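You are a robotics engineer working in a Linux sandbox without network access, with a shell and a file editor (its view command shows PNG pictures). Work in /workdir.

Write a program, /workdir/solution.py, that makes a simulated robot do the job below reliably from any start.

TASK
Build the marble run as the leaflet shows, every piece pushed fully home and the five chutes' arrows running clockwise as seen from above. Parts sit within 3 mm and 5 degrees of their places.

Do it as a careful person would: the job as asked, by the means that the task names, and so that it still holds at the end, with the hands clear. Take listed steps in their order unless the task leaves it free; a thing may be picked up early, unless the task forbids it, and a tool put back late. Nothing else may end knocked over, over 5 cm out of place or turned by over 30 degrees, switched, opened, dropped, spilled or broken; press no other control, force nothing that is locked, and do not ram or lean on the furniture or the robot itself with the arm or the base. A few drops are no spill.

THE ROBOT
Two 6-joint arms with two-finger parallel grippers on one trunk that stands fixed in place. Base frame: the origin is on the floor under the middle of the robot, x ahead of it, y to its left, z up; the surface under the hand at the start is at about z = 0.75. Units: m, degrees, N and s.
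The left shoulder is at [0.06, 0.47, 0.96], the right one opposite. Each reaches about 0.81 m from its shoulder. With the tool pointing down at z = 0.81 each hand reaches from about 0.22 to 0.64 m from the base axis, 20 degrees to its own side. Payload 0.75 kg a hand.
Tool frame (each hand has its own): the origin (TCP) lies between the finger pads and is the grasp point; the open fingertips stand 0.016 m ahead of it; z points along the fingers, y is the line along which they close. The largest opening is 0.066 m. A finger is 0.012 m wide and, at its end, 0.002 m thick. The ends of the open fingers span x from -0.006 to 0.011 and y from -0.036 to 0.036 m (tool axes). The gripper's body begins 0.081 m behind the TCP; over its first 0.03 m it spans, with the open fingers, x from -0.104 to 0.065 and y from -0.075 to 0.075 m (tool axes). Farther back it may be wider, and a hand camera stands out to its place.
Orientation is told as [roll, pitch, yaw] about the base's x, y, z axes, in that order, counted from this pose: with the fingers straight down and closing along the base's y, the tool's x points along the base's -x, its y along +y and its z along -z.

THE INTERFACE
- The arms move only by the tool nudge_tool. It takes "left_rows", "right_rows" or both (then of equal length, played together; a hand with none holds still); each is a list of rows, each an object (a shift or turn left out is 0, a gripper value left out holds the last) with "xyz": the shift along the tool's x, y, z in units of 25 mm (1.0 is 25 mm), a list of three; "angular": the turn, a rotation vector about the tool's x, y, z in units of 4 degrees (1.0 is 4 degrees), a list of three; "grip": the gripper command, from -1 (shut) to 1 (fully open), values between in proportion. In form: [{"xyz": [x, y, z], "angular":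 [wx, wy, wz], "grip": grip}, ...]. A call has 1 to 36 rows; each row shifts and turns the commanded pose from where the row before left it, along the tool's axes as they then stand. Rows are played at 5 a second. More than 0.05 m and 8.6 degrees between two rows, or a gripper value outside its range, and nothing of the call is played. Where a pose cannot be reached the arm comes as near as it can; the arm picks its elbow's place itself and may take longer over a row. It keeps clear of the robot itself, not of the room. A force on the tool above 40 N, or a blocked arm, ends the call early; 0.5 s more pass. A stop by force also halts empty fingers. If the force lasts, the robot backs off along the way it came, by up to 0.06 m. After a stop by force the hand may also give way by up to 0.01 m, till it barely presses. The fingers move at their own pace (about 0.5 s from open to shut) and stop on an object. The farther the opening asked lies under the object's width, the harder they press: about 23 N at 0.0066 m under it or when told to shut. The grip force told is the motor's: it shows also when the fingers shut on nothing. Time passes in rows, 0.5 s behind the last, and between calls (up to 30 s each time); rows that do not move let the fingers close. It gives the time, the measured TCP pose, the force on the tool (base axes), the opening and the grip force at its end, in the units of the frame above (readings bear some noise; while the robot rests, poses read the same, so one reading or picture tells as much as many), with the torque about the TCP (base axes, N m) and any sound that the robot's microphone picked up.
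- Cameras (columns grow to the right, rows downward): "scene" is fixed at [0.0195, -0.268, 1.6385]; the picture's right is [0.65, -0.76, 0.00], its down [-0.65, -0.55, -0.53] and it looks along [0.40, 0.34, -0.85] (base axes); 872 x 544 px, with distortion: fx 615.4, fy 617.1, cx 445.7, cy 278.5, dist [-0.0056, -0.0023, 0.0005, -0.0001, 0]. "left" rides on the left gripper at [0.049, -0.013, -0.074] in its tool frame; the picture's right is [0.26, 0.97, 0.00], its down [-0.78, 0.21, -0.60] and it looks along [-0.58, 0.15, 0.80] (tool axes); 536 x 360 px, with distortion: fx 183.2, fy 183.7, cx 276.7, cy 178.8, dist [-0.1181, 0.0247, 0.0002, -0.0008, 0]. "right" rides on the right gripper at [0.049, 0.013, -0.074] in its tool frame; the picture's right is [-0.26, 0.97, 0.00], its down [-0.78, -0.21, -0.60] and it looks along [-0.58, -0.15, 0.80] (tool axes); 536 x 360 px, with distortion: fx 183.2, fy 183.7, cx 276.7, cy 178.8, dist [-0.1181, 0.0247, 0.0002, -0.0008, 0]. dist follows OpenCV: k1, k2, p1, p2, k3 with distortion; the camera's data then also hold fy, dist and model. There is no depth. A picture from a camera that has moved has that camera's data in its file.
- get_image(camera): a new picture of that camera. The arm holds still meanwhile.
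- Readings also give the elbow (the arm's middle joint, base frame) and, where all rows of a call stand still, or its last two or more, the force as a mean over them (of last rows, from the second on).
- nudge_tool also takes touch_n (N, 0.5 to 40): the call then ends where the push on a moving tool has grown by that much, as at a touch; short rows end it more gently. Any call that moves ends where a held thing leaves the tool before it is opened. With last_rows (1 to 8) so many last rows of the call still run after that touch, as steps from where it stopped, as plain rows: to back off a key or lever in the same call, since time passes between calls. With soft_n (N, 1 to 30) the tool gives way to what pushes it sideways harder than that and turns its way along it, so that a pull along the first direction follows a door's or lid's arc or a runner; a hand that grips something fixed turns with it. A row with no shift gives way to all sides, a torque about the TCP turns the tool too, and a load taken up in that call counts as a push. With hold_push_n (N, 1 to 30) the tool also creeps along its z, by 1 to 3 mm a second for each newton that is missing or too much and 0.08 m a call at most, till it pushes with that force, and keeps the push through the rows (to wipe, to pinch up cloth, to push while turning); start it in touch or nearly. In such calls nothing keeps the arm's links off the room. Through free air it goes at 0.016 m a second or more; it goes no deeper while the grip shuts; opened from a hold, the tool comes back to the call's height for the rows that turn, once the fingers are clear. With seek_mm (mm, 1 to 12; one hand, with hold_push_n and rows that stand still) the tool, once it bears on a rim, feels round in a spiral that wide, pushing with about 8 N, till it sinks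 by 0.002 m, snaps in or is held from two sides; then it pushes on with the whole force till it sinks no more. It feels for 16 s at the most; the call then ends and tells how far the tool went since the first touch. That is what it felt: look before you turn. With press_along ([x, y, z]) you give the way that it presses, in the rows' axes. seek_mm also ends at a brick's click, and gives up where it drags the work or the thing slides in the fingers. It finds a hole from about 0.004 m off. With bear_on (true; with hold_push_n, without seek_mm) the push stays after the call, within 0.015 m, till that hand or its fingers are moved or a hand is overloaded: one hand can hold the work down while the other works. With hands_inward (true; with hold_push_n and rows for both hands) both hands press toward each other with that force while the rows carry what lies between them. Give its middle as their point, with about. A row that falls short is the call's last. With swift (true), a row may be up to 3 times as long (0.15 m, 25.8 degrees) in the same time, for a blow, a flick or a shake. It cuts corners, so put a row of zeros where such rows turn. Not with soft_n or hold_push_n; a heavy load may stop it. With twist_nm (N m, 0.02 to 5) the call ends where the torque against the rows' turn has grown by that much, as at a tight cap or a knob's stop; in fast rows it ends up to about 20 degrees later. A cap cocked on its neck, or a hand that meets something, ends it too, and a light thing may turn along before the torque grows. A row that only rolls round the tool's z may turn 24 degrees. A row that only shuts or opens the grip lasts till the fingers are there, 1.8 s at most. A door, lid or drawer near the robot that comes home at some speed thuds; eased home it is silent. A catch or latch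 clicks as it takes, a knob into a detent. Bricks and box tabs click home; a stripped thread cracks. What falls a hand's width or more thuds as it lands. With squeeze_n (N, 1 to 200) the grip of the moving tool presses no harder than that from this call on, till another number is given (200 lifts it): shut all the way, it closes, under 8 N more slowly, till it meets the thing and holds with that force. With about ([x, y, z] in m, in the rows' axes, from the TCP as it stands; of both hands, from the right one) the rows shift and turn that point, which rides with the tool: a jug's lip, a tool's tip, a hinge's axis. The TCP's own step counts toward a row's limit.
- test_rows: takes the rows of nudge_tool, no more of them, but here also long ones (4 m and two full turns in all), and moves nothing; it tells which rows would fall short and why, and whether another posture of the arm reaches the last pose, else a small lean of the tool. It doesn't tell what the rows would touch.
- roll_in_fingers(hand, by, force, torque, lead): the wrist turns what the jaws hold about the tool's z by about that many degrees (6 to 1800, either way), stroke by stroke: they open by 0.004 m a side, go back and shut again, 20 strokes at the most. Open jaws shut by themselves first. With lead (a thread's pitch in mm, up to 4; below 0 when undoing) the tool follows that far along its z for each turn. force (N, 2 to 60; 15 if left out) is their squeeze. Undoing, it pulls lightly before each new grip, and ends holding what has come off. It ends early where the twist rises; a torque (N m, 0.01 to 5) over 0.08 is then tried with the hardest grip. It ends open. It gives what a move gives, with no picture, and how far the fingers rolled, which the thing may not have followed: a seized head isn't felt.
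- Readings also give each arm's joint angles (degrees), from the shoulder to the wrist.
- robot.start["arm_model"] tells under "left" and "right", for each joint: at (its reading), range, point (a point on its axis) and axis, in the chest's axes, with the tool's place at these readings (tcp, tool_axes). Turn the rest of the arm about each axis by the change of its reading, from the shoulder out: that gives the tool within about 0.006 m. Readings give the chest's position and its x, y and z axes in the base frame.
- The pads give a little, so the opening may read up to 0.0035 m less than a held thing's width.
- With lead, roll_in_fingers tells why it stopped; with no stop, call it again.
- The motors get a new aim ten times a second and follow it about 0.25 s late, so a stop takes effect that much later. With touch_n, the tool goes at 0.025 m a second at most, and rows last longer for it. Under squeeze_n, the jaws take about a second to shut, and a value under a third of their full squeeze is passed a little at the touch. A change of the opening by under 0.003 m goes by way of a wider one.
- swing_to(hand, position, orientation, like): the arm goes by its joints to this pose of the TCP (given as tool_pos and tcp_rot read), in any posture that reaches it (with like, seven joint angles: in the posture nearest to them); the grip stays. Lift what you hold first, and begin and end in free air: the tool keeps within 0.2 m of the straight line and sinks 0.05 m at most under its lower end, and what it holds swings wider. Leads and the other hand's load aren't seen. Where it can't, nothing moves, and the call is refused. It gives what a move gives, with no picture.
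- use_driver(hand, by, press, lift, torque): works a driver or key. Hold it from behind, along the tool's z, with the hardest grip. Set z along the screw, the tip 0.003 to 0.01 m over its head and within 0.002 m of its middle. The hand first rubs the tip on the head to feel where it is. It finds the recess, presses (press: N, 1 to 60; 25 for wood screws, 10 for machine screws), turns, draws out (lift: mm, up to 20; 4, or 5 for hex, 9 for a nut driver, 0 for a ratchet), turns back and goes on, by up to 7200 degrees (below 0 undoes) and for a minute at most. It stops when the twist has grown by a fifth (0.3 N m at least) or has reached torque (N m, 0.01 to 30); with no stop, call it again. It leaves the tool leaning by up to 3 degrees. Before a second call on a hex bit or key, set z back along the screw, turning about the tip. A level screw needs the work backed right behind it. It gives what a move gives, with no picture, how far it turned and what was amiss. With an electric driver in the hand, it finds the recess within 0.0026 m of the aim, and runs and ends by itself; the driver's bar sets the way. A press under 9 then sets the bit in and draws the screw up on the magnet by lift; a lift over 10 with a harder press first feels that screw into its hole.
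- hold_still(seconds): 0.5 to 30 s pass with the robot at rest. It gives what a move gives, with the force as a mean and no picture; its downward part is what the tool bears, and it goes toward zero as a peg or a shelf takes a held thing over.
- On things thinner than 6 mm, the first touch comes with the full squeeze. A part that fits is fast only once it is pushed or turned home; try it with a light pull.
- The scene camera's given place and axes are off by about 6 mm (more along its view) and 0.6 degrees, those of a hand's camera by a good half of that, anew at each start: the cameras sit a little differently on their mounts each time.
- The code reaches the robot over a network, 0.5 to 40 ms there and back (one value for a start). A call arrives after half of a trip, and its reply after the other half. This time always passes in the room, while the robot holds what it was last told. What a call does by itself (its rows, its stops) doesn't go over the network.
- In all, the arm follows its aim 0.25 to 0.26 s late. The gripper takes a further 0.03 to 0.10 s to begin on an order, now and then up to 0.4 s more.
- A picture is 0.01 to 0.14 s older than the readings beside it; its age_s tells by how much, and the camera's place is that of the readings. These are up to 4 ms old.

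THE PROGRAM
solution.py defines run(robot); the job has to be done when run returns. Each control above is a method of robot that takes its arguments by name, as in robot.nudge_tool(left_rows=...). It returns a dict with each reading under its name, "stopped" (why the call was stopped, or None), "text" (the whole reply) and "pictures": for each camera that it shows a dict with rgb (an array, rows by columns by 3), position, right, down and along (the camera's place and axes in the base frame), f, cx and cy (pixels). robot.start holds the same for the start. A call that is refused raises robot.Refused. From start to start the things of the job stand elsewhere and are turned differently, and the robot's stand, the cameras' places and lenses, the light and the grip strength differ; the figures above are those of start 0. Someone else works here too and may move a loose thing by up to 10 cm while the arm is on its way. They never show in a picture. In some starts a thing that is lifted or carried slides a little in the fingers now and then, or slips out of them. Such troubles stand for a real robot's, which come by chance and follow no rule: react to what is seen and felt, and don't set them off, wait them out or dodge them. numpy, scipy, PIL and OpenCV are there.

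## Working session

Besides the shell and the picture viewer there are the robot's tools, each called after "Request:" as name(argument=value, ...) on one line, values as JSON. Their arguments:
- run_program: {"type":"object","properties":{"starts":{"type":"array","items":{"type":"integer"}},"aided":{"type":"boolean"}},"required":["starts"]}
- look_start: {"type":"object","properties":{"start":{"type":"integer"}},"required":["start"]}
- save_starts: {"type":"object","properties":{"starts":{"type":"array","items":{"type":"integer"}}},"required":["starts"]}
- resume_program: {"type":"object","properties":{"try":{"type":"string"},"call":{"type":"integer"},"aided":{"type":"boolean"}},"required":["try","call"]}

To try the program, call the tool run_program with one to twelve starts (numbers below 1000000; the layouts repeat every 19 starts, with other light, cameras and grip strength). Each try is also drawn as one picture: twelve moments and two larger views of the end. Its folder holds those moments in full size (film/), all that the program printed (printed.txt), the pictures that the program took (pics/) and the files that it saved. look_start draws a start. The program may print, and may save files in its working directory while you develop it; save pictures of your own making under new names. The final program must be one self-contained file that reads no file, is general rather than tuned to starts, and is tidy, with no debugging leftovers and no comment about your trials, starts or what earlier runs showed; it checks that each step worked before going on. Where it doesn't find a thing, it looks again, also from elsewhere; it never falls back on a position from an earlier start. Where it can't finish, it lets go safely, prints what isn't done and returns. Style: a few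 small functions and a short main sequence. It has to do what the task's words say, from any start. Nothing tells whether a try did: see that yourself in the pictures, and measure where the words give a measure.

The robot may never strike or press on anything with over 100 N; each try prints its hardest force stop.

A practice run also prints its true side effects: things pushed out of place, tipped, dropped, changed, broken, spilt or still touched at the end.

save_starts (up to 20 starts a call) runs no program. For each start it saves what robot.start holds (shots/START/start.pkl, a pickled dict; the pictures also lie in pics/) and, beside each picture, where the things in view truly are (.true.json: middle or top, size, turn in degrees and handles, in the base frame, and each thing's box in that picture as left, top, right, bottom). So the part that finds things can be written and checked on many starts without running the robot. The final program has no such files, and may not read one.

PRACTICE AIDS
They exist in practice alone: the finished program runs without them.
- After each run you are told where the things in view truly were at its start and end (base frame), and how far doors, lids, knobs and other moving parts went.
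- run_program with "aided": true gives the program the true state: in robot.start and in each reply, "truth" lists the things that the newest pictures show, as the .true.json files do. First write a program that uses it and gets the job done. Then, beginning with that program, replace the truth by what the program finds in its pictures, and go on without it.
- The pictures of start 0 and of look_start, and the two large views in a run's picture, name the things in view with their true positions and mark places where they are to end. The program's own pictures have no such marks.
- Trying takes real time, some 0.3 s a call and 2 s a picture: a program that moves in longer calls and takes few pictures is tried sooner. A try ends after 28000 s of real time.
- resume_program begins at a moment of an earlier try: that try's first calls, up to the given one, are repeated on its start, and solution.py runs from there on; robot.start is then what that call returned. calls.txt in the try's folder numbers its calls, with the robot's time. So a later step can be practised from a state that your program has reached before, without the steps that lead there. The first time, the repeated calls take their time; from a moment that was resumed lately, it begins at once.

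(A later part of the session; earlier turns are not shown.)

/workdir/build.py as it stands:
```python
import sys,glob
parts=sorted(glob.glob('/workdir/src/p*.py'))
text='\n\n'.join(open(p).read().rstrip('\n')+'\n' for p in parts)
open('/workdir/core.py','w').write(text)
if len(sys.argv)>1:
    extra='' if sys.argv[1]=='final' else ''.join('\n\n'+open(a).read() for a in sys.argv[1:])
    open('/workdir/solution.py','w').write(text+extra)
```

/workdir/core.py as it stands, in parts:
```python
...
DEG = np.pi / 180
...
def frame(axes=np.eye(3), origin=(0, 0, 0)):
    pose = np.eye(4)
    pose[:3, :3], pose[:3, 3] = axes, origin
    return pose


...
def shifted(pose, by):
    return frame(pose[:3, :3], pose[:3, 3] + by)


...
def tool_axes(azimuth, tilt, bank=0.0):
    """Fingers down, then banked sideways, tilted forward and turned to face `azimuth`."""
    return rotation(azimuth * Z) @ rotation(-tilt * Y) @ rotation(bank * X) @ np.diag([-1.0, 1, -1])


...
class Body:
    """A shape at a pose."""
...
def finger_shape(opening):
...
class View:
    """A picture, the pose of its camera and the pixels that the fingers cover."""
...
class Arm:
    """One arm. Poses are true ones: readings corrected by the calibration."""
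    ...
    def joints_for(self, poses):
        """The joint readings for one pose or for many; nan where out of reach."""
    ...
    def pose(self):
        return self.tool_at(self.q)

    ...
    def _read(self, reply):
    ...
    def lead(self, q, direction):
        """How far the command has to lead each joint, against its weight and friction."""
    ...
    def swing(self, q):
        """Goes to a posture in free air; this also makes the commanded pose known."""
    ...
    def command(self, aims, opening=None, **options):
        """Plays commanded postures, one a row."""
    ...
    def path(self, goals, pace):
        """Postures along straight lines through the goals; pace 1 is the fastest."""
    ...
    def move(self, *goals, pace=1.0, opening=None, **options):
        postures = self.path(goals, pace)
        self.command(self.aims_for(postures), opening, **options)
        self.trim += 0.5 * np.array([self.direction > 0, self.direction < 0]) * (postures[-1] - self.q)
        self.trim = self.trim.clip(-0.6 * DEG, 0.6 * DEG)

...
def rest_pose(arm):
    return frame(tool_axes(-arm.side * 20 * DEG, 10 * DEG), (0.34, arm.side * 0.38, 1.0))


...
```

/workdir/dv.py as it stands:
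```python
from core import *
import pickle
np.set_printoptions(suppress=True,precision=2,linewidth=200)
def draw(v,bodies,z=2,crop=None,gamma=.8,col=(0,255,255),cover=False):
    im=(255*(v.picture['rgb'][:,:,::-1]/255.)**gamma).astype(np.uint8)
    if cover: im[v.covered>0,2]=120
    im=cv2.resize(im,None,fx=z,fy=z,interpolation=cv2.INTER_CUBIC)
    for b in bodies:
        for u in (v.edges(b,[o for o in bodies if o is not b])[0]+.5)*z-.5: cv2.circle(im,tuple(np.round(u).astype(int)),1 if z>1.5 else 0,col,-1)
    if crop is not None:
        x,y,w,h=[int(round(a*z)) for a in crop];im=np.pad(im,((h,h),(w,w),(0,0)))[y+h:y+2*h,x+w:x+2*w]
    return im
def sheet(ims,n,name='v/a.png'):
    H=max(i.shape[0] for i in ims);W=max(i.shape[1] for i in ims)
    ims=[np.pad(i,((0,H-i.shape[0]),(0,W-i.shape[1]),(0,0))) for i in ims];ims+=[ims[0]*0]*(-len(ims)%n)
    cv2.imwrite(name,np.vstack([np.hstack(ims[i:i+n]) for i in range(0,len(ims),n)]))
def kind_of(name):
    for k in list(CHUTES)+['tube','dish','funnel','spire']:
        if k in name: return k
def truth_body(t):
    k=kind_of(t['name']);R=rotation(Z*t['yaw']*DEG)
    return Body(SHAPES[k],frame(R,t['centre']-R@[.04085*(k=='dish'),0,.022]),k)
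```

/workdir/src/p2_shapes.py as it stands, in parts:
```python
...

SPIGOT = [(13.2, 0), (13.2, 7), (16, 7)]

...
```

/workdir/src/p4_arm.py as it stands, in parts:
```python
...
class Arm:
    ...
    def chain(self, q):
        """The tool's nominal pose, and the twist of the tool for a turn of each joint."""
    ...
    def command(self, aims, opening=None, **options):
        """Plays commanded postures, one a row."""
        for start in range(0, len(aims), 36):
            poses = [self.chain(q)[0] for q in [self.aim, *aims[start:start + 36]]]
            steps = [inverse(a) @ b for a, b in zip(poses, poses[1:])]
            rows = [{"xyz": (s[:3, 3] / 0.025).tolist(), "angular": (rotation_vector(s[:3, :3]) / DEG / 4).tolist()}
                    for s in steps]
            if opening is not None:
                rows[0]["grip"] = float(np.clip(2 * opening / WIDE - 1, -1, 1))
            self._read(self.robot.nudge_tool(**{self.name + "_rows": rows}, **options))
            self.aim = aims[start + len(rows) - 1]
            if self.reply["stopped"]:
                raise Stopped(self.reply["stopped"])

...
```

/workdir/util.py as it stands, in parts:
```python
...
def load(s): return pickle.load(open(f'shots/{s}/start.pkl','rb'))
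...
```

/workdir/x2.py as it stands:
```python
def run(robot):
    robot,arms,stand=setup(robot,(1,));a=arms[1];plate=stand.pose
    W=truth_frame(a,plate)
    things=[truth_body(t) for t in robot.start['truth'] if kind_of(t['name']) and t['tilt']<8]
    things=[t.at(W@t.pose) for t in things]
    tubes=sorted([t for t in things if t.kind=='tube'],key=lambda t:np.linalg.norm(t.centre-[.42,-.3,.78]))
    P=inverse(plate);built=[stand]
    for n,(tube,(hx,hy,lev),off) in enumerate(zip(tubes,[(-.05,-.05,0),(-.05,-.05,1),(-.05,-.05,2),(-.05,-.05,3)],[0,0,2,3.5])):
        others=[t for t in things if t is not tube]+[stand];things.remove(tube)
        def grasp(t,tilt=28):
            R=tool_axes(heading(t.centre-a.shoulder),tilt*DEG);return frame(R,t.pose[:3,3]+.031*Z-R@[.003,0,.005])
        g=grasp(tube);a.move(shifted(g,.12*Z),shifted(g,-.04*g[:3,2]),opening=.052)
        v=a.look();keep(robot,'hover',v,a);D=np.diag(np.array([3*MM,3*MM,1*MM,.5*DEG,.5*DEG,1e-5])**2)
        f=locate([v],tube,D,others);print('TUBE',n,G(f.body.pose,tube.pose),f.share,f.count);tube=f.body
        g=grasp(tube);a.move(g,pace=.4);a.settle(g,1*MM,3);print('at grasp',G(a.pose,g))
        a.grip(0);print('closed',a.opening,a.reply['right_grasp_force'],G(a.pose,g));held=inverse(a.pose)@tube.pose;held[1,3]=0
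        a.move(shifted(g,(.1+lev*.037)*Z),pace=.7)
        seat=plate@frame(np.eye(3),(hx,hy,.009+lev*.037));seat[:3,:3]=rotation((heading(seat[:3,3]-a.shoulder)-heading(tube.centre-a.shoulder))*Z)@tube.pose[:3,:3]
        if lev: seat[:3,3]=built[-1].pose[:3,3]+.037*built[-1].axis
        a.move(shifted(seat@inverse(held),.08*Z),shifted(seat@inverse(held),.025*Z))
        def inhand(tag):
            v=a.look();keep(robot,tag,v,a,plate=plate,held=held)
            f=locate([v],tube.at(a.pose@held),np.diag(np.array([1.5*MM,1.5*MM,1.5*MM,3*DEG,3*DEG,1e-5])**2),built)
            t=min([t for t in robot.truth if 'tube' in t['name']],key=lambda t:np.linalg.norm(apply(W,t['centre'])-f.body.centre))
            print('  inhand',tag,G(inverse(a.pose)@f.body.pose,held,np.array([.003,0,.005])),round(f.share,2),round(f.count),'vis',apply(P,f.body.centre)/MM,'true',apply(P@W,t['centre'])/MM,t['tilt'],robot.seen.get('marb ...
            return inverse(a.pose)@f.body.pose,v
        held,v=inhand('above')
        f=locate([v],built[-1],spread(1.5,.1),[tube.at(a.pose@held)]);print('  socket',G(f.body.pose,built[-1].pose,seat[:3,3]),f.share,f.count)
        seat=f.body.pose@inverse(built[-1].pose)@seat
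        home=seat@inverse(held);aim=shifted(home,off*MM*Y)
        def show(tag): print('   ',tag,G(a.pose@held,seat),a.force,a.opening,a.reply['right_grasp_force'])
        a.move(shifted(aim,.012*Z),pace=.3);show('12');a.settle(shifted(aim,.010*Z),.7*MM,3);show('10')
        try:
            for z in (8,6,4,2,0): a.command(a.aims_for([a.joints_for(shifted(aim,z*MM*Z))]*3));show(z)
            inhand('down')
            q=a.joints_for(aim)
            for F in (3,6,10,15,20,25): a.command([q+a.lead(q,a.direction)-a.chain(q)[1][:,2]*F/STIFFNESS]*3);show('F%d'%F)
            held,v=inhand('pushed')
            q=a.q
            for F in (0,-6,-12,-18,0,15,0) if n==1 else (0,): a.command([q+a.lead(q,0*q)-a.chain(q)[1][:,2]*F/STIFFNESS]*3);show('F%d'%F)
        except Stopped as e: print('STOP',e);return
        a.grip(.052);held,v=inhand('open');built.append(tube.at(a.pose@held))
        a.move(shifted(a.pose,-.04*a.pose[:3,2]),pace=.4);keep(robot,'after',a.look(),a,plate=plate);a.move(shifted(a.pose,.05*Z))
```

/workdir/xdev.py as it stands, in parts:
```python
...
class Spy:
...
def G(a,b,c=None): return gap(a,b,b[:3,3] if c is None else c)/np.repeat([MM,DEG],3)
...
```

Request:
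run_program(starts=[16], aided=true)

```text
start 16: the program crashed; ended at 68 s after 54 calls; force stops 0; side effects: run tube is still touched; picture: runs/008_start16/film.png
truly, at the start (base frame, m): finish dish middle [0.383, 0.032, 0.778], turned 101.0 degrees; blue chute middle [0.58, 0.285, 0.778], turned -88.0 degrees; red chute middle [0.321, -0.202, 0.775], turned -71.0 degrees; yellow chute middle [0.45, 0.285, 0.778], turned 88.0 degrees; purple chute middle [0.515, 0.29, 0.778], turned -92.0 degrees; orange chute middle [0.388, 0.3, 0.778], turned 100.0 degrees; column tube middle [0.549, -0.101, 0.778], turned 103.0 degrees; column tube middle [0.58, -0.163, 0.778], turned -90.0 degrees; column tube middle [0.58, -0.226, 0.778], turned -90.0 degrees; column tube middle [0.317, 0.144, 0.772], turned -43.0 degrees; column tube middle [0.503, -0.15, 0.778], turned -1.0 degrees; column tube middle [0.514, -0.226, 0.778], turned -90.0 degrees; column tube middle [0.416, -0.234, 0.778], turned -101.0 degrees; column tube middle [0.448, -0.163, 0.778], turned -90.0 degrees; column tube middle [0.654, 0.142, 0.772], turned 66.0 degrees; column tube middle [0.299, -0.002, 0.772], turned 177.0 degrees
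truly, at the end (base frame, m): finish dish middle [0.383, 0.032, 0.778], turned 101.0 degrees; blue chute middle [0.58, 0.285, 0.778], turned -88.0 degrees; yellow chute middle [0.45, 0.285, 0.778], turned 88.0 degrees; purple chute middle [0.515, 0.29, 0.778], turned -92.0 degrees; orange chute middle [0.388, 0.3, 0.778], turned 100.0 degrees; column tube middle [0.549, -0.101, 0.778], turned 103.0 degrees; column tube middle [0.58, -0.163, 0.778], turned -90.0 degrees; column tube middle [0.58, -0.226, 0.778], turned -90.0 degrees; column tube middle [0.317, 0.144, 0.772], turned -43.0 degrees; column tube middle [0.503, -0.15, 0.778], turned -1.0 degrees; column tube middle [0.514, -0.226, 0.778], turned -90.0 degrees; column tube middle [0.469, -0.02, 0.786], turned -89.0 degrees; column tube middle [0.448, -0.163, 0.778], turned -90.0 degrees; column tube middle [0.654, 0.142, 0.772], turned 66.0 degrees; column tube middle [0.299, -0.002, 0.772], turned 177.0 degrees; marble funnel middle [0.41, 0.155, 0.778], turned -90.0 degrees
0.14 -0.69]
  inhand above [-0.35  0.2   0.1   0.14 -0.21 -0.08] 0.71 58 vis [-52.01 -47.78  56.14] true [-52. -48.  56.] 0 None
  socket [-0.12  0.32 -0.16 -0.03  0.02 -0.04] 0.8808883281431285 229.45746511073975
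    12 [ 0.38  0.24 12.25  0.17  0.1  -0.01] [1.5 1.  2.2] 0.0302 33.2
    10 [ 1.75 -0.48 11.76  0.2  -0.13  0.  ] [ 5.8  6.3 -2.8] 0.0302 33.2
    8 [ 0.38 -0.92  7.29 -0.23 -0.16 -0.07] [-0.18 -0.36  1.76] 0.0302 33.2
    6 [-0.75 -0.06  5.71 -0.02  0.17 -0.19] [-4.19 -5.22  2.25] 0.0302 33.1
    4 [ 0.14  0.06  4.64  0.11  0.13 -0.04] [-2.91 -2.89  2.28] 0.0302 33.2
    2 [ 0.28 -0.45  1.71 -0.03 -0.1  -0.17] [-0.35 -0.56  2.16] 0.0302 32.9
    0 [-0.03 -0.53 -0.2  -0.13 -0.06  0.1 ] [-2.96 -4.15  1.88] 0.0302 33.0
  inhand down [-0.26 -0.21  0.33 -0.09 -0.27  0.05] 0.76 58 vis [-49.81 -49.99  30.46] true [-51. -51.  30.] 0 None
    F3 [-0.15 -0.42 -1.   -0.14  0.    0.09] [-3.35 -4.33  4.33] 0.0302 32.9
    F6 [ 0.13  0.35 -0.94  0.22  0.09 -0.08] [-1.03 -2.05  7.28] 0.0302 33.4
    F10 [ 0.29  0.3  -1.08  0.1  -0.02 -0.06] [-3.71 -4.77 11.71] 0.0302 33.3
    F15 [ 0.34  0.29 -1.09  0.08 -0.08 -0.05] [-1.01 -1.67 17.79] 0.0302 33.5
    F20 [ 0.42  0.33 -1.05  0.18 -0.05 -0.09] [-0.9  -1.66 22.13] 0.0301 33.0
    F25 [ 0.28  0.16 -1.07  0.06 -0.07 -0.15] [-1.83 -2.7  24.8 ] 0.0301 32.8
  inhand pushed [ 0.33 -0.05 -0.42 -0.2   0.1   0.1 ] 0.7 44 vis [-50.25 -49.96  29.98] true [-51. -50.  30.] 0 None
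Traceback (most recent call last):
  File "solution.py", line 822, in run
    for F in (0,-6,-12,-18,0,15,0) if n==1 else (0,): a.command([q+a.lead(q,0*q)-a.chain(q)[1][:,2]*F/STIFFNESS]*3);show('F%d'%F)
                                                      ~~~~~~~~~^^^^^^^^^^^^^^^^^^^^^^^^^^^^^^^^^^^^^^^^^^^^^^^^^^^^
  File "solution.py", line 626, in command
    self._read(self.robot.nudge_tool(**{self.name + "_rows": rows}, **options))
               ~~~~~~~~~~~~~~~~~~~~~^^^^^^^^^^^^^^^^^^^^^^^^^^^^^^^^^^^^^^^^^^
  File "solution.py", line 754, in f
    o=getattr(s.r,k)(**kw);s.n+=1
Refused: row 1 steps farther than a row can; nothing moved
```

```bash
cd /workdir; cat runs/008_start16/printed.txt | cut -c1-200
```

```text
true plate [520.  30. 756.] [ 0.21  7.04 -3.5 ]
TUBE 0 [-0.14  0.86 -0.03  0.07 -0.21  0.  ] 0.9535649162928884 85.77749676386593
at grasp [ 1.09  0.33  1.26  0.17 -0.15 -0.29]
closed 0.0302 33.2 [ 2.49 -0.95  0.78  0.05 -0.14 -0.69]
  inhand above [-0.35  0.2   0.1   0.14 -0.21 -0.08] 0.71 58 vis [-52.01 -47.78  56.14] true [-52. -48.  56.] 0 None
  socket [-0.12  0.32 -0.16 -0.03  0.02 -0.04] 0.8808883281431285 229.45746511073975
    12 [ 0.38  0.24 12.25  0.17  0.1  -0.01] [1.5 1.  2.2] 0.0302 33.2
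    10 [ 1.75 -0.48 11.76  0.2  -0.13  0.  ] [ 5.8  6.3 -2.8] 0.0302 33.2
    8 [ 0.38 -0.92  7.29 -0.23 -0.16 -0.07] [-0.18 -0.36  1.76] 0.0302 33.2
    6 [-0.75 -0.06  5.71 -0.02  0.17 -0.19] [-4.19 -5.22  2.25] 0.0302 33.1
    4 [ 0.14  0.06  4.64  0.11  0.13 -0.04] [-2.91 -2.89  2.28] 0.0302 33.2
    2 [ 0.28 -0.45  1.71 -0.03 -0.1  -0.17] [-0.35 -0.56  2.16] 0.0302 32.9
    0 [-0.03 -0.53 -0.2  -0.13 -0.06  0.1 ] [-2.96 -4.15  1.88] 0.0302 33.0
  inhand down [-0.26 -0.21  0.33 -0.09 -0.27  0.05] 0.76 58 vis [-49.81 -49.99  30.46] true [-51. -51.  30.] 0 None
    F3 [-0.15 -0.42 -1.   -0.14  0.    0.09] [-3.35 -4.33  4.33] 0.0302 32.9
    F6 [ 0.13  0.35 -0.94  0.22  0.09 -0.08] [-1.03 -2.05  7.28] 0.0302 33.4
    F10 [ 0.29  0.3  -1.08  0.1  -0.02 -0.06] [-3.71 -4.77 11.71] 0.0302 33.3
    F15 [ 0.34  0.29 -1.09  0.08 -0.08 -0.05] [-1.01 -1.67 17.79] 0.0302 33.5
    F20 [ 0.42  0.33 -1.05  0.18 -0.05 -0.09] [-0.9  -1.66 22.13] 0.0301 33.0
    F25 [ 0.28  0.16 -1.07  0.06 -0.07 -0.15] [-1.83 -2.7  24.8 ] 0.0301 32.8
  inhand pushed [ 0.33 -0.05 -0.42 -0.2   0.1   0.1 ] 0.7 44 vis [-50.25 -49.96  29.98] true [-51. -50.  30.] 0 None
Traceback (most recent call last):
  File "solution.py", line 822, in run
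    for F in (0,-6,-12,-18,0,15,0) if n==1 else (0,): a.command([q+a.lead(q,0*q)-a.chain(q)[1][:,2]*F/STIFFNESS]*3);show('F%d'%F)
                                                      ~~~~~~~~~^^^^^^^^^^^^^^^^^^^^^^^^^^^^^^^^^^^^^^^^^^^^^^^^^^^^
  File "solution.py", line 626, in command
    self._read(self.robot.nudge_tool(**{self.name + "_rows": rows}, **options))
               ~~~~~~~~~~~~~~~~~~~~~^^^^^^^^^^^^^^^^^^^^^^^^^^^^^^^^^^^^^^^^^^
  File "solution.py", line 754, in f
    o=getattr(s.r,k)(**kw);s.n+=1
Refused: row 1 steps farther than a row can; nothing moved
```

```bash
cd /workdir; python - <<'E'
p='src/p4_arm.py';s=open(p).read()
s=s.replace('''        """Plays commanded postures, one a row."""
''','''        """Plays commanded postures, one a row unless they are too far apart."""
        pairs = list(zip([self.aim, *aims], aims))
        strides = [np.linalg.norm(((b - a) @ self.chain(b)[1]).reshape(2, 3), axis=1) / [0.035, 6 * DEG] for a, b in pairs]
        aims = [q for (a, b), stride in zip(pairs, strides) for q in np.linspace(a, b, int(stride.max()) + 2)[1:]]
''')
open(p,'w').write(s)
p='src/p2_shapes.py';s=open(p).read()
s=s.replace("SPIGOT = [(13.2, 0), (13.2, 7), (16, 7)]","SPIGOT = [(13.2, 0), (13.2, 8), (16, 8)]")
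open(p,'w').write(s)
E
sed -i 's/\.009+lev/.008+lev/; s/\.037/.036/g; s/\[0,0,2,3.5\]/[1.5,0,2,3.5]/; s/for z in (8,6,4,2,0)/for z in (8,6,3,0)/; s/for F in (3,6,10,15,20,25)/for F in (3,8,15)/' x2.py; python build.py xdev.py x2.py
```

```text
(no output)
```

Request:
run_program(starts=[16], aided=true)

```text
start 16: the program ran to its end; ended at 165 s after 142 calls; force stops 0; side effects: none; picture: runs/009_start16/film.png
truly, at the start (base frame, m): finish dish middle [0.383, 0.032, 0.778], turned 101.0 degrees; blue chute middle [0.58, 0.285, 0.778], turned -88.0 degrees; red chute middle [0.321, -0.202, 0.775], turned -71.0 degrees; yellow chute middle [0.45, 0.285, 0.778], turned 88.0 degrees; purple chute middle [0.515, 0.29, 0.778], turned -92.0 degrees; orange chute middle [0.388, 0.3, 0.778], turned 100.0 degrees; column tube middle [0.549, -0.101, 0.778], turned 103.0 degrees; column tube middle [0.58, -0.163, 0.778], turned -90.0 degrees; column tube middle [0.58, -0.226, 0.778], turned -90.0 degrees; column tube middle [0.317, 0.144, 0.772], turned -43.0 degrees; column tube middle [0.503, -0.15, 0.778], turned -1.0 degrees; column tube middle [0.514, -0.226, 0.778], turned -90.0 degrees; column tube middle [0.416, -0.234, 0.778], turned -101.0 degrees; column tube middle [0.448, -0.163, 0.778], turned -90.0 degrees; column tube middle [0.654, 0.142, 0.772], turned 66.0 degrees; column tube middle [0.299, -0.002, 0.772], turned 177.0 degrees
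truly, at the end (base frame, m): finish dish middle [0.383, 0.032, 0.778], turned 101.0 degrees; blue chute middle [0.58, 0.285, 0.778], turned -88.0 degrees; yellow chute middle [0.45, 0.285, 0.778], turned 88.0 degrees; purple chute middle [0.515, 0.29, 0.778], turned -92.0 degrees; orange chute middle [0.388, 0.3, 0.778], turned 100.0 degrees; column tube middle [0.549, -0.101, 0.778], turned 103.0 degrees; column tube middle [0.58, -0.163, 0.778], turned -90.0 degrees; column tube middle [0.47, -0.02, 0.897], turned -68.0 degrees; column tube middle [0.317, 0.144, 0.772], turned -43.0 degrees; column tube middle [0.503, -0.15, 0.778], turned -1.0 degrees; column tube middle [0.471, -0.018, 0.822], turned -73.0 degrees; column tube middle [0.471, -0.018, 0.786], turned -89.0 degrees; column tube middle [0.472, -0.017, 0.858], turned -82.0 degrees; column tube middle [0.654, 0.142, 0.772], turned 66.0 degrees; column tube middle [0.299, -0.002, 0.772], turned 177.0 degrees; marble funnel middle [0.41, 0.155, 0.778], turned -90.0 degrees
 [ 0.37  2.64  9.79 -0.06 -0.17  0.25] [-4.4 -3.9  0.6] 0.0304 32.5
    8 [-0.27  2.93  7.57  0.09  0.09 -0.16] [0.4  0.63 1.8 ] 0.0303 32.7
    6 [-0.61  3.75  7.21  0.16  0.04  0.15] [-0.39 -0.15  2.95] 0.0303 32.7
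    3 [ 1.91  3.82  7.32  0.39 -0.47 -0.36] [0.69 1.44 3.73] 0.0303 32.3
    0 [0.61 4.51 1.07 0.41 0.05 0.21] [0.16 0.57 3.26] 0.0303 32.8
  inhand down [ 0.64  0.14 -0.78 -0.26  0.46  0.14] 0.79 56 vis [-49.22 -45.07 103.41] true [-48. -44. 103.] 0 None
    F3 [ 1.56  2.69  0.02  0.18 -0.04  0.1 ] [0.24 0.03 5.71] 0.0303 32.6
    F8 [ 1.32  2.24 -0.1   0.09  0.01  0.11] [ 0.57  0.45 12.11] 0.0303 32.9
    F15 [ 1.22  2.   -0.09  0.05 -0.02  0.11] [ 0.47  0.17 19.67] 0.0303 33.4
  inhand pushed [ 0.55  0.07 -0.74 -0.12  0.4   0.06] 0.66 56 vis [-48.5  -47.41 102.26] true [-48. -47. 101.] 0 None
    F0 [ 0.32  1.29  0.28 -0.21  0.38  0.08] [1.48 1.47 1.18] 0.0303 33.6
  inhand open [-1.38  0.6  -0.01 -0.3  -0.71  0.16] 0.75 84 vis [-47.99 -46.94 101.63] true [-48. -47. 102.] 0 None
TUBE 3 [-0.73 -0.08 -0.19  0.02 -0.11  0.  ] 0.9165627449908321 83.89537742140311
at grasp [ 0.51 -0.84 -0.48 -0.38  0.03 -0.19]
closed 0.0307 33.0 [ 1.09 -1.37  0.15 -0.37 -0.07 -0.16]
  inhand above [-0.34  0.32  0.35 -0.02 -0.18  0.01] 0.74 57 vis [-48.16 -45.57 163.64] true [-48. -45. 164.] 0 None
  socket [-0.36 -0.29  0.07 -0.01 -0.01 -0.  ] 0.7941289401950129 63.1463208685784
    12 [ 1.66  3.58 12.43  0.29 -0.2  -0.05] [1.  1.6 3.1] 0.0307 33.2
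    10 [-1.14  3.19  8.25 -0.19  0.26  0.1 ] [ 4.4  4.9 -1.9] 0.0307 32.8
    8 [ 0.69  2.89  9.14 -0.09  0.02 -0.26] [ 3.97  4.14 -1.32] 0.0307 32.8
    6 [ 2.59  4.51  7.52  0.42 -0.47 -0.32] [1.83 2.02 2.92] 0.0307 32.7
    3 [ 1.08  6.    7.2   0.73 -0.2  -0.06] [2.7  2.92 5.4 ] 0.0307 33.0
    0 [ 2.57  6.68  6.73  0.97 -0.61 -0.14] [2.71 3.1  6.31] 0.0307 32.5
  inhand down [ 0.07 -0.01 -0.06 -0.09  0.    0.05] 0.84 57 vis [-46.14 -41.09 144.45] true [-46. -41. 144.] 1 None
    F3 [ 3.07  7.13  6.35  1.08 -0.92 -0.18] [3.26 3.77 9.2 ] 0.0307 32.9
    F8 [ 1.62  6.21  5.5   0.83 -0.57 -0.27] [ 2.44  2.41 12.99] 0.0307 33.0
    F15 [-0.96  7.04  2.75  0.57 -0.25  0.07] [-0.93 -0.7  18.52] 0.0307 32.8
  inhand pushed [  0.78  -0.05  -1.99  -0.16 -11.87   0.14] 0.81 53 vis [-49.28 -40.3  142.08] true [-49. -40. 142.] 13 None
    F0 [ 2.98 10.33  5.91  9.81 -7.6   0.16] [-2.1  -1.62 -0.99] 0.0307 32.6
  inhand open [ 5.95 -4.97  1.82 -2.08 -3.    1.14] 0.53 62 vis [-46.68 -46.24 138.76] true [-50. -50. 141.] 20 None
```

```bash
cd /workdir; cat runs/009_start16/printed.txt | cut -c1-200 | head -72
```

```text
true plate [520.  30. 756.] [ 0.76  7.39 -0.86]
TUBE 0 [-0.74  0.49 -0.23  0.1  -0.1   0.  ] 0.9404136576617362 83.9118463022225
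at grasp [-0.16  0.52  0.5   0.01  0.03  0.18]
closed 0.0302 32.6 [-0.27  0.43  0.62  0.07  0.08  0.01]
  inhand above [ 0.05  0.13 -0.09 -0.2  -0.26  0.11] 0.77 56 vis [-49.9  -51.76  55.08] true [-50. -52.  55.] 0 None
  socket [-0.23  0.23 -0.26  0.05  0.08 -0.05] 0.8865869732770679 223.2760793253189
    12 [ 0.73  0.16 10.84 -0.05  0.21 -0.23] [-5.2 -5.9  0.6] 0.0302 33.4
    10 [ 0.73  1.06  9.81 -0.2  -0.22 -0.21] [-0.6 -1.6  1.7] 0.0302 32.8
    8 [ 0.14  0.55  6.97 -0.45 -0.08 -0.07] [-1.26 -1.4   2.05] 0.0302 33.4
    6 [ 1.03  2.    7.2   0.31 -0.1  -0.05] [-0.18  0.02  4.7 ] 0.0302 33.1
    3 [ 0.87  1.85  7.07  0.19 -0.18 -0.07] [-3.56 -3.81  5.17] 0.0302 33.0
    0 [ 1.2   2.16  6.89  0.24 -0.26 -0.14] [-6.2  -7.35 10.21] 0.0302 33.1
  inhand down [-0.01 -0.02 -0.16  0.1  -0.28 -0.05] 0.77 56 vis [-49.11 -47.8   36.77] true [-49. -48.  36.] 0 None
    F3 [ 2.15  3.22  6.84  0.45 -0.57  0.18] [-3.25 -4.35 11.72] 0.0302 33.1
    F8 [ 0.78  0.95 -0.45  0.1  -0.07 -0.03] [ 0.31 -0.9  12.34] 0.0298 32.8
    F15 [ 0.79  0.87 -0.43  0.15 -0.07 -0.02] [ 1.64  0.72 17.61] 0.0298 32.2
  inhand pushed [-0.61 -0.16  0.   -0.17  0.23  0.09] 0.78 55 vis [-49.05 -48.71  29.59] true [-50. -49.  30.] 0 None
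    F0 [ 1.18  1.27  0.03 -0.09  0.2   0.12] [-1.16 -0.54 -0.17] 0.0298 32.3
  inhand open [ 1.35  0.35  0.18  0.28  0.01 -0.15] 0.83 84 vis [-49.2  -48.19  29.84] true [-49. -49.  30.] 0 None
TUBE 1 [-0.89  0.04 -0.45  0.07 -0.06  0.  ] 0.9403647383914948 83.84301276020398
at grasp [-0.52 -0.19 -0.48 -0.16  0.16 -0.06]
closed 0.0305 32.7 [-0.36  1.01 -0.13 -0.05 -0.01  0.41]
  inhand above [-0.58  0.22  0.34 -0.12 -0.26  0.06] 0.72 57 vis [-50.99 -45.65  90.53] true [-51. -46.  90.] 0 None
  socket [-0.11 -0.04 -0.13 -0.   -0.01 -0.  ] 0.8913998858176674 64.4566541453856
    12 [-1.12  1.09 12.11  0.17  0.2  -0.22] [0.6 0.8 1.7] 0.0305 32.8
    10 [-0.04  1.54 13.05  0.5  -0.07 -0.46] [ 3.7  3.8 -3.2] 0.0305 32.7
    8 [ 0.26  2.   10.28  0.48 -0.07  0.13] [-2.33 -1.81  1.45] 0.0305 33.1
    6 [ 0.09  0.31  6.5   0.15  0.01 -0.11] [0.53 0.99 2.05] 0.0305 33.3
    3 [ 0.29 -0.42  3.19 -0.02 -0.26  0.35] [0.98 1.39 2.02] 0.0305 33.7
    0 [ 0.11 -0.53  0.57 -0.06 -0.07  0.14] [-4.26 -4.29  1.18] 0.0305 33.3
  inhand down [ 0.38  0.01 -0.11 -0.24  0.77  0.12] 0.54 56 vis [-49.65 -49.2   66.2 ] true [-49. -49.  66.] 0 None
    F3 [ 0.27 -0.42  0.17 -0.03 -0.03  0.05] [-4.66 -4.74  2.98] 0.0305 32.7
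    F8 [ 0.53 -0.19  0.07  0.01  0.05 -0.08] [-6.08 -6.33  9.79] 0.0305 33.1
    F15 [ 1.04  0.23 -0.04 -0.11  0.13 -0.06] [-6.   -5.9  16.78] 0.0305 32.6
  inhand pushed [ 0.39  0.09 -0.44 -0.09  0.66  0.05] 0.55 56 vis [-48.77 -48.5   65.87] true [-49. -48.  65.] 1 None
    F0 [ 0.39 -0.28  0.47 -0.58  0.73 -0.02] [-2.26 -1.95  0.78] 0.0305 33.0
    F-6 [ 2.8   1.19  3.6  -0.41  0.21  0.1 ] [-1.44 -1.34 -2.86] 0.0305 32.7
    F-12 [ 5.35  4.   11.15  0.47 -0.47  0.  ] [ 2.19  2.1  -3.26] 0.0305 33.4
    F-18 [ 7.71  6.03 21.27  1.12 -1.25  0.02] [ 1.45  1.04 -3.05] 0.0305 33.2
    F0 [ 3.9   2.58 12.03  0.4  -0.41 -0.03] [ 0.01 -0.17  1.31] 0.0305 33.0
    F15 [-0.26 -1.43  0.04 -0.68  0.63 -0.01] [-1.17 -1.46 10.89] 0.0305 33.5
    F0 [ 0.83 -1.07  1.35 -0.74  0.43  0.08] [-1.12 -1.23  0.44] 0.0305 33.3
  inhand open [ 0.82 -0.46  1.33  0.16 -0.79 -0.08] 0.76 84 vis [-48.77 -48.67  65.73] true [-49. -49.  66.] 0 None
TUBE 2 [-0.64 -0.   -0.2   0.05 -0.   -0.  ] 0.916405098024003 83.73716380467744
at grasp [-0.06 -0.4  -0.35 -0.01  0.06  0.05]
closed 0.0304 33.3 [ 0.26 -0.1  -0.08 -0.18 -0.01  0.03]
  inhand above [-0.52  0.25  0.2   0.03 -0.23 -0.02] 0.8 56 vis [-51.46 -46.93 126.52] true [-51. -47. 126.] 0 None
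  socket [-0.3  -0.06  0.23 -0.01 -0.   -0.  ] 0.7231359190620568 61.40197002951208
    12 [-0.14  1.37 11.18 -0.02 -0.01  0.01] [-0.5  0.8  2. ] 0.0304 32.7
    10 [ 0.37  2.64  9.79 -0.06 -0.17  0.25] [-4.4 -3.9  0.6] 0.0304 32.5
    8 [-0.27  2.93  7.57  0.09  0.09 -0.16] [0.4  0.63 1.8 ] 0.0303 32.7
    6 [-0.61  3.75  7.21  0.16  0.04  0.15] [-0.39 -0.15  2.95] 0.0303 32.7
    3 [ 1.91  3.82  7.32  0.39 -0.47 -0.36] [0.69 1.44 3.73] 0.0303 32.3
    0 [0.61 4.51 1.07 0.41 0.05 0.21] [0.16 0.57 3.26] 0.0303 32.8
  inhand down [ 0.64  0.14 -0.78 -0.26  0.46  0.14] 0.79 56 vis [-49.22 -45.07 103.41] true [-48. -44. 103.] 0 None
    F3 [ 1.56  2.69  0.02  0.18 -0.04  0.1 ] [0.24 0.03 5.71] 0.0303 32.6
    F8 [ 1.32  2.24 -0.1   0.09  0.01  0.11] [ 0.57  0.45 12.11] 0.0303 32.9
    F15 [ 1.22  2.   -0.09  0.05 -0.02  0.11] [ 0.47  0.17 19.67] 0.0303 33.4
  inhand pushed [ 0.55  0.07 -0.74 -0.12  0.4   0.06] 0.66 56 vis [-48.5  -47.41 102.26] true [-48. -47. 101.] 0 None
    F0 [ 0.32  1.29  0.28 -0.21  0.38  0.08] [1.48 1.47 1.18] 0.0303 33.6
  inhand open [-1.38  0.6  -0.01 -0.3  -0.71  0.16] 0.75 84 vis [-47.99 -46.94 101.63] true [-48. -47. 102.] 0 None
TUBE 3 [-0.73 -0.08 -0.19  0.02 -0.11  0.  ] 0.9165627449908321 83.89537742140311
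at grasp [ 0.51 -0.84 -0.48 -0.38  0.03 -0.19]
closed 0.0307 33.0 [ 1.09 -1.37  0.15 -0.37 -0.07 -0.16]
  inhand above [-0.34  0.32  0.35 -0.02 -0.18  0.01] 0.74 57 vis [-48.16 -45.57 163.64] true [-48. -45. 164.] 0 None
  socket [-0.36 -0.29  0.07 -0.01 -0.01 -0.  ] 0.7941289401950129 63.1463208685784
    12 [ 1.66  3.58 12.43  0.29 -0.2  -0.05] [1.  1.6 3.1] 0.0307 33.2
    10 [-1.14  3.19  8.25 -0.19  0.26  0.1 ] [ 4.4  4.9 -1.9] 0.0307 32.8
    8 [ 0.69  2.89  9.14 -0.09  0.02 -0.26] [ 3.97  4.14 -1.32] 0.0307 32.8
    6 [ 2.59  4.51  7.52  0.42 -0.47 -0.32] [1.83 2.02 2.92] 0.0307 32.7
    3 [ 1.08  6.    7.2   0.73 -0.2  -0.06] [2.7  2.92 5.4 ] 0.0307 33.0
    0 [ 2.57  6.68  6.73  0.97 -0.61 -0.14] [2.71 3.1  6.31] 0.0307 32.5
```

```bash
cd /workdir; cat > x3.py <<'E'
def run(robot):
    robot=Spy(robot);a=Arm(robot,'right');a.swing(a.joints_for(rest_pose(a)))
    g=frame(tool_axes(45*DEG,28*DEG),(.47,-.02,.9));a.move(shifted(g,.05*Z),g);p0=a.pose;q0=a.q.copy();L=[]
    def rec(tag):
        tau=-a.chain(a.q)[1]@np.r_[a.reply['right_wrist_force'],a.reply['right_torque']]
        L.append((tag,G(a.pose,p0),(a.q-q0)/DEG,tau,a.reply['time_s'],a.reply['right_joint angles']))
    for n in (1,6):
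        for i in range(16): a.command([a.aim]*n);rec('zero%d'%n)
    for i in range(8): a._read(robot.hold_still(seconds=.5));rec('hold')
    for i in range(16): a.command([a.aim]*2,touch_n=30);rec('touch')
    for i in range(16): a._read(robot.nudge_tool(right_rows=[{}]));rec('empty')
    for i in range(12): a._read(robot.nudge_tool(left_rows=[{'xyz':[0,0,.01]}]));rec('other')
    for i in range(16):
        a.move(shifted(g,.01*Z),pace=.3);t=a.trim.copy();a.move(g,pace=.1);a.trim=t;rec('down')
    pickle.dump(L,open('L.pkl','wb'))
    for i in range(12): a.command([a.aim]*2,soft_n=30);rec('soft')
    for i in range(12): a.swing(q0);rec('swing')
    pickle.dump(L,open('L.pkl','wb'))
E
python build.py xdev.py x3.py
```

```text
(no output)
```

Request:
run_program(starts=[16], aided=true)

```text
start 16: the program ran to its end; ended at 148 s after 142 calls; force stops 0; side effects: none; picture: runs/010_start16/film.png
truly, at the start (base frame, m): finish dish middle [0.383, 0.032, 0.778], turned 101.0 degrees; blue chute middle [0.58, 0.285, 0.778], turned -88.0 degrees; red chute middle [0.321, -0.202, 0.775], turned -71.0 degrees; yellow chute middle [0.45, 0.285, 0.778], turned 88.0 degrees; purple chute middle [0.515, 0.29, 0.778], turned -92.0 degrees; orange chute middle [0.388, 0.3, 0.778], turned 100.0 degrees; column tube middle [0.549, -0.101, 0.778], turned 103.0 degrees; column tube middle [0.58, -0.163, 0.778], turned -90.0 degrees; column tube middle [0.58, -0.226, 0.778], turned -90.0 degrees; column tube middle [0.317, 0.144, 0.772], turned -43.0 degrees; column tube middle [0.503, -0.15, 0.778], turned -1.0 degrees; column tube middle [0.514, -0.226, 0.778], turned -90.0 degrees; column tube middle [0.416, -0.234, 0.778], turned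 -101.0 degrees; column tube middle [0.448, -0.163, 0.778], turned -90.0 degrees; column tube middle [0.654, 0.142, 0.772], turned 66.0 degrees; column tube middle [0.299, -0.002, 0.772], turned 177.0 degrees
truly, at the end (base frame, m): finish dish middle [0.383, 0.032, 0.778], turned 101.0 degrees; blue chute middle [0.58, 0.285, 0.778], turned -88.0 degrees; red chute middle [0.321, -0.202, 0.775], turned -71.0 degrees; yellow chute middle [0.45, 0.285, 0.778], turned 88.0 degrees; purple chute middle [0.515, 0.29, 0.778], turned -92.0 degrees; orange chute middle [0.388, 0.3, 0.778], turned 100.0 degrees; column tube middle [0.549, -0.101, 0.778], turned 103.0 degrees; column tube middle [0.58, -0.163, 0.778], turned -90.0 degrees; column tube middle [0.58, -0.226, 0.778], turned -90.0 degrees; column tube middle [0.317, 0.144, 0.772], turned -43.0 degrees; column tube middle [0.503, -0.15, 0.778], turned -1.0 degrees; column tube middle [0.514, -0.226, 0.778], turned -90.0 degrees; column tube middle [0.416, -0.234, 0.778], turned -101.0 degrees; column tube middle [0.448, -0.163, 0.778], turned -90.0 degrees; column tube middle [0.654, 0.142, 0.772], turned 66.0 degrees; column tube middle [0.299, -0.002, 0.772], turned 177.0 degrees
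```

```bash
cd /workdir; python - <<'E'
from dv import *
L=pickle.load(open('runs/010_start16/L.pkl','rb'))
for tag in dict.fromkeys(l[0] for l in L):
    R=[l for l in L if l[0]==tag][1:]
    print(tag,'cart',np.std([r[1] for r in R],0),'q',np.std([r[2] for r in R],0),'tau',np.std([r[3] for r in R],0),'dt',np.diff([r[4] for r in R]).mean().round(2))
for l in [l for l in L if l[0]=='zero1'][:8]+[l for l in L if l[0]=='down']: print(l[0],l[1],l[2],l[3])
E
```

```text
zero1 cart [0.33 0.15 0.99 0.06 0.06 0.01] q [0.02 0.05 0.08 0.   0.05 0.01] tau [0.34 0.47 0.39 0.09 0.16 0.02] dt 0.72
zero6 cart [0.14 0.05 0.83 0.06 0.03 0.01] q [0.02 0.07 0.03 0.03 0.03 0.02] tau [0.28 0.32 0.23 0.06 0.08 0.02] dt 1.73
hold cart [0.04 0.   0.1  0.01 0.01 0.  ] q [0.   0.01 0.01 0.01 0.01 0.  ] tau [0.13 0.21 0.13 0.03 0.08 0.02] dt 1.02
touch cart [0.07 0.03 0.18 0.01 0.01 0.  ] q [0.   0.02 0.01 0.   0.01 0.  ] tau [0.3  0.24 0.15 0.08 0.06 0.02] dt 0.93
empty cart [0.09 0.05 0.17 0.   0.   0.  ] q [0.   0.03 0.03 0.   0.01 0.  ] tau [0.22 0.26 0.25 0.05 0.12 0.02] dt 0.73
other cart [0.03 0.05 0.06 0.01 0.01 0.02] q [0.01 0.02 0.02 0.01 0.02 0.02] tau [0.26 0.3  0.19 0.07 0.08 0.02] dt 0.73
down cart [0.61 0.57 0.84 0.19 0.14 0.12] q [0.06 0.13 0.24 0.16 0.28 0.17] tau [0.24 0.26 0.33 0.07 0.18 0.04] dt 2.47
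soft cart [0.18 0.03 0.63 0.06 0.02 0.03] q [0.02 0.05 0.02 0.03 0.02 0.01] tau [0.21 0.31 0.24 0.06 0.1  0.02] dt 0.93
swing cart [0.25 0.33 0.46 0.07 0.04 0.02] q [0.01 0.03 0.08 0.02 0.03 0.02] tau [0.33 0.31 0.35 0.08 0.16 0.02] dt 0.72
zero1 [-0.1  -0.   -0.31 -0.01  0.01  0.  ] [ 0.01  0.01  0.03  0.   -0.03  0.  ] [ 0.41  0.96  0.81  0.07  0.22 -0.01]
zero1 [-0.11 -0.11 -0.51 -0.04  0.04 -0.  ] [ 0.    0.03  0.03  0.   -0.    0.  ] [0.99 1.68 1.42 0.25 0.45 0.01]
zero1 [-0.02 -0.12 -0.71 -0.04  0.04 -0.  ] [-0.01  0.06  0.02  0.   -0.02 -0.  ] [ 0.32  1.13  1.03  0.04  0.34 -0.03]
zero1 [-0.11 -0.21 -1.   -0.07  0.06 -0.  ] [-0.01  0.07  0.05  0.   -0.02 -0.  ] [-0.02  0.77  0.65 -0.04  0.16 -0.05]
zero1 [-0.2  -0.2  -1.2  -0.08  0.08 -0.  ] [ 0.    0.08  0.06  0.   -0.03  0.  ] [-0.03  1.31  0.86 -0.04  0.17 -0.02]
zero1 [-0.42 -0.32 -1.41 -0.11  0.11  0.  ] [ 0.01  0.06  0.12  0.01 -0.03  0.  ] [ 0.32  1.12  0.73  0.07  0.12 -0.01]
zero1 [-0.51 -0.32 -1.7  -0.13  0.13  0.01] [ 0.01  0.08  0.13  0.01 -0.03  0.01] [-0.16  1.71  1.08 -0.05  0.24 -0.02]
zero1 [-0.6  -0.41 -1.9  -0.15  0.15  0.01] [ 0.01  0.09  0.16  0.01 -0.03  0.01] [0.18 1.27 0.61 0.04 0.01 0.01]
down [-1.71 -0.52 -0.2   0.13  0.09 -0.31] [ 0.1  -0.32  0.63 -0.08 -0.33  0.51] [-0.14  1.79  1.32  0.04  0.33  0.03]
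down [-1.6  -0.61  0.49 -0.04 -0.07 -0.13] [ 0.14 -0.36  0.55 -0.29 -0.2   0.41] [-0.01  1.44  1.18 -0.02  0.33 -0.  ]
down [-1.41 -0.61 -0.7   0.47 -0.24 -0.11] [ 0.04 -0.52  1.24  0.02 -1.23  0.21] [0.28 1.44 1.39 0.12 0.52 0.02]
down [-1.6  -0.71 -1.21  0.03 -0.18 -0.31] [ 0.18 -0.33  0.88 -0.5  -0.68  0.75] [-0.1   0.79  0.2  -0.02 -0.16 -0.01]
down [-0.11 -1.21 -1.21  0.02 -0.3  -0.11] [ 0.01 -0.24  0.75 -0.38 -0.71  0.3 ] [ 0.08  0.91  0.94  0.02  0.35 -0.02]
down [-1.08 -0.69 -0.41  0.42 -0.24 -0.28] [ 0.05 -0.48  1.11 -0.14 -1.09  0.46] [0.27 1.1  0.75 0.07 0.13 0.03]
down [-1.19  0.91 -0.6   0.43 -0.23 -0.25] [ 0.17 -0.24  0.7  -0.17 -0.92  0.58] [-0.03  1.02  0.84  0.1   0.23  0.09]
down [-0.39  0.19 -1.3   0.16 -0.09 -0.16] [ 0.06 -0.04  0.38 -0.11 -0.52  0.31] [ 0.53  1.22  1.23  0.08  0.45 -0.08]
down [-1.19 -0.7  -1.61  0.2   0.03 -0.33] [ 0.05 -0.24  0.8  -0.08 -0.68  0.49] [ 0.38  1.18  1.08  0.11  0.35 -0.01]
down [-1.2  -1.01 -1.8  -0.1   0.21 -0.23] [ 0.04 -0.09  0.46 -0.07 -0.14  0.33] [ 0.16  1.35  0.93 -0.01  0.19 -0.03]
down [-1.6  -0.1  -1.21 -0.01 -0.05 -0.11] [ 0.16 -0.17  0.56 -0.25 -0.4   0.41] [ 0.42  0.82  0.55  0.09  0.04 -0.02]
down [-0.29  0.3   0.48  0.32 -0.13 -0.25] [ 0.05 -0.2   0.37 -0.07 -0.49  0.38] [ 0.19  1.51  1.15 -0.01  0.3  -0.02]
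down [-0.11 -0.72 -1.11  0.37  0.07 -0.51] [-0.05 -0.17  0.6   0.05 -0.64  0.52] [ 0.23  0.82  0.65  0.04  0.14 -0.03]
down [-1.69  0.09 -0.72  0.23  0.02 -0.01] [ 0.09 -0.27  0.67  0.12 -0.57  0.1 ] [-0.31  0.98  0.56 -0.12  0.01 -0.04]
down [-0.39  0.2  -1.81  0.27 -0.14 -0.04] [ 0.03 -0.07  0.58  0.01 -0.8   0.11] [0.13 1.63 1.23 0.12 0.32 0.06]
down [-2.   -0.8  -2.91 -0.04  0.07 -0.21] [ 0.13 -0.17  0.86 -0.22 -0.6   0.48] [ 0.64  1.18  0.51  0.09 -0.05 -0.04]
```

```bash
cd /workdir; cat > x3.py <<'E'
def run(robot):
    robot=Spy(robot);a=Arm(robot,'right');a.swing(a.joints_for(rest_pose(a)))
    g=frame(tool_axes(45*DEG,28*DEG),(.47,-.02,.9));a.move(shifted(g,.05*Z),g);p0=g;q0=a.joints_for(g);L=[];q1=a.joints_for(shifted(g,.008*Z));a.trim*=0
    def rec(tag):
        tau=-a.chain(a.q)[1]@np.r_[a.reply['right_wrist_force'],a.reply['right_torque']]
        L.append((tag,G(a.pose,p0),(a.q-q0)/DEG,tau,a.reply['time_s'],a.reply['right_joint angles']));pickle.dump(L,open('L.pkl','wb'))
    d=np.sign(q0-q1);A0=q0+a.lead(q0,d);A1=q1+a.lead(q1,-d);A1d=q1+a.lead(q1,d)
    def sw(A): a.swing(A-a.lead(A,0*A))
    for i in range(12): sw(A1);sw(A0);rec('swing')
    for i in range(12): sw(A1);sw(A1d);a.command(list(np.linspace(a.aim,A0,31)[1:]));rec('30rows')
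    for i in range(12): sw(A1);sw(A1d);a.command(list(np.linspace(a.aim,A0,4)[1:])+[A0]*3);rec('3rows+zeros')
    for i in range(12): sw(A1);sw(A1d);a.command(list(np.linspace(a.aim,A0,4)[1:]),touch_n=30);rec('touch')
    for step in (.002,.02,.1):
        sw(q0+a.lead(q0,0*d))
        for i in range(14): a._read(robot.nudge_tool(right_rows=[{'xyz':[0,0,step*(-1)**i]}]));rec('tiny%g'%step)
    for i in range(10):
        sw(A1);sw(A1d);a._read(robot.nudge_tool(right_rows=[{}]*2,hold_push_n=2,press_along=(-a.pose[2,:3]).tolist()));rec('push')
E
python build.py xdev.py x3.py
```

```text
(no output)
```

Request:
run_program(starts=[16], aided=true)

```text
start 16: the program ran to its end; ended at 251 s after 209 calls; force stops 0; side effects: none; picture: runs/011_start16/film.png
truly, at the start (base frame, m): finish dish middle [0.383, 0.032, 0.778], turned 101.0 degrees; blue chute middle [0.58, 0.285, 0.778], turned -88.0 degrees; red chute middle [0.321, -0.202, 0.775], turned -71.0 degrees; yellow chute middle [0.45, 0.285, 0.778], turned 88.0 degrees; purple chute middle [0.515, 0.29, 0.778], turned -92.0 degrees; orange chute middle [0.388, 0.3, 0.778], turned 100.0 degrees; column tube middle [0.549, -0.101, 0.778], turned 103.0 degrees; column tube middle [0.58, -0.163, 0.778], turned -90.0 degrees; column tube middle [0.58, -0.226, 0.778], turned -90.0 degrees; column tube middle [0.317, 0.144, 0.772], turned -43.0 degrees; column tube middle [0.503, -0.15, 0.778], turned -1.0 degrees; column tube middle [0.514, -0.226, 0.778], turned -90.0 degrees; column tube middle [0.416, -0.234, 0.778], turned -101.0 degrees; column tube middle [0.448, -0.163, 0.778], turned -90.0 degrees; column tube middle [0.654, 0.142, 0.772], turned 66.0 degrees; column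 tube middle [0.299, -0.002, 0.772], turned 177.0 degrees
truly, at the end (base frame, m): finish dish middle [0.383, 0.032, 0.778], turned 101.0 degrees; blue chute middle [0.58, 0.285, 0.778], turned -88.0 degrees; red chute middle [0.321, -0.202, 0.775], turned -71.0 degrees; yellow chute middle [0.45, 0.285, 0.778], turned 88.0 degrees; purple chute middle [0.515, 0.29, 0.778], turned -92.0 degrees; orange chute middle [0.388, 0.3, 0.778], turned 100.0 degrees; column tube middle [0.549, -0.101, 0.778], turned 103.0 degrees; column tube middle [0.58, -0.163, 0.778], turned -90.0 degrees; column tube middle [0.58, -0.226, 0.778], turned -90.0 degrees; column tube middle [0.317, 0.144, 0.772], turned -43.0 degrees; column tube middle [0.503, -0.15, 0.778], turned -1.0 degrees; column tube middle [0.514, -0.226, 0.778], turned -90.0 degrees; column tube middle [0.416, -0.234, 0.778], turned -101.0 degrees; column tube middle [0.448, -0.163, 0.778], turned -90.0 degrees; column tube middle [0.654, 0.142, 0.772], turned 66.0 degrees; column tube middle [0.299, -0.002, 0.772], turned 177.0 degrees
```

```bash
cd /workdir; python - <<'E'
from dv import *
L=pickle.load(open('runs/011_start16/L.pkl','rb'))
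for tag in dict.fromkeys(l[0] for l in L):
    R=[l for l in L if l[0]==tag][1:]
    print(tag,'mean',np.mean([r[1] for r in R],0),'sd',np.std([r[1] for r in R],0),'dt',np.diff([r[4] for r in R]).mean().round(2))
E
```

```text
swing mean [ 1.04  0.02  1.62  0.14 -0.19 -0.  ] sd [0.28 0.27 0.24 0.06 0.05 0.15] dt 1.56
30rows mean [ 0.78  0.16  1.91  0.02 -0.08  0.14] sd [0.18 0.24 0.21 0.09 0.07 0.03] dt 8.08
3rows+zeros mean [ 0.82  0.11  0.96  0.13 -0.16  0.01] sd [0.25 0.31 0.73 0.14 0.07 0.08] dt 3.28
touch mean [ 0.55  0.21  1.56  0.16 -0.2   0.17] sd [0.23 0.2  0.37 0.07 0.07 0.06] dt 2.67
tiny0.002 mean [ 0.7  -0.26  1.26 -0.05 -0.19  0.12] sd [0.05 0.12 0.17 0.02 0.02 0.  ] dt 0.75
tiny0.02 mean [ 0.54 -0.08  1.85 -0.04 -0.19  0.13] sd [0.06 0.08 0.13 0.02 0.02 0.  ] dt 0.73
tiny0.1 mean [ 1.13  0.15  2.58  0.07 -0.31  0.1 ] sd [0.14 0.13 0.22 0.03 0.02 0.04] dt 0.73
push mean [ 0.54  0.52  5.99  0.15 -0.14  0.02] sd [0.38 0.29 0.42 0.1  0.1  0.02] dt 2.46
```

```bash
cd /workdir; cat >> dv.py <<'E'
def logs(path):
    f=open(path if path.endswith('pkl') else f'runs/{path}/log.pkl','rb');L=[]
    while True:
        try: L.append(pickle.load(f))
        except EOFError: return L
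def view(d): return View(d['pic'],d['pose'],Body(finger_shape(round(d['opening'],3)),d['tool']))
E
python - <<'E'
from dv import *
L=[d for d in logs('006_start16') if d['tag']=='cal']
ims=[cv2.resize(d['pic']['rgb'][::-1,::-1,::-1],None,fx=.72,fy=.72,interpolation=cv2.INTER_AREA) for d in L]
sheet(ims,4)
E
```

```text
(no output)
```

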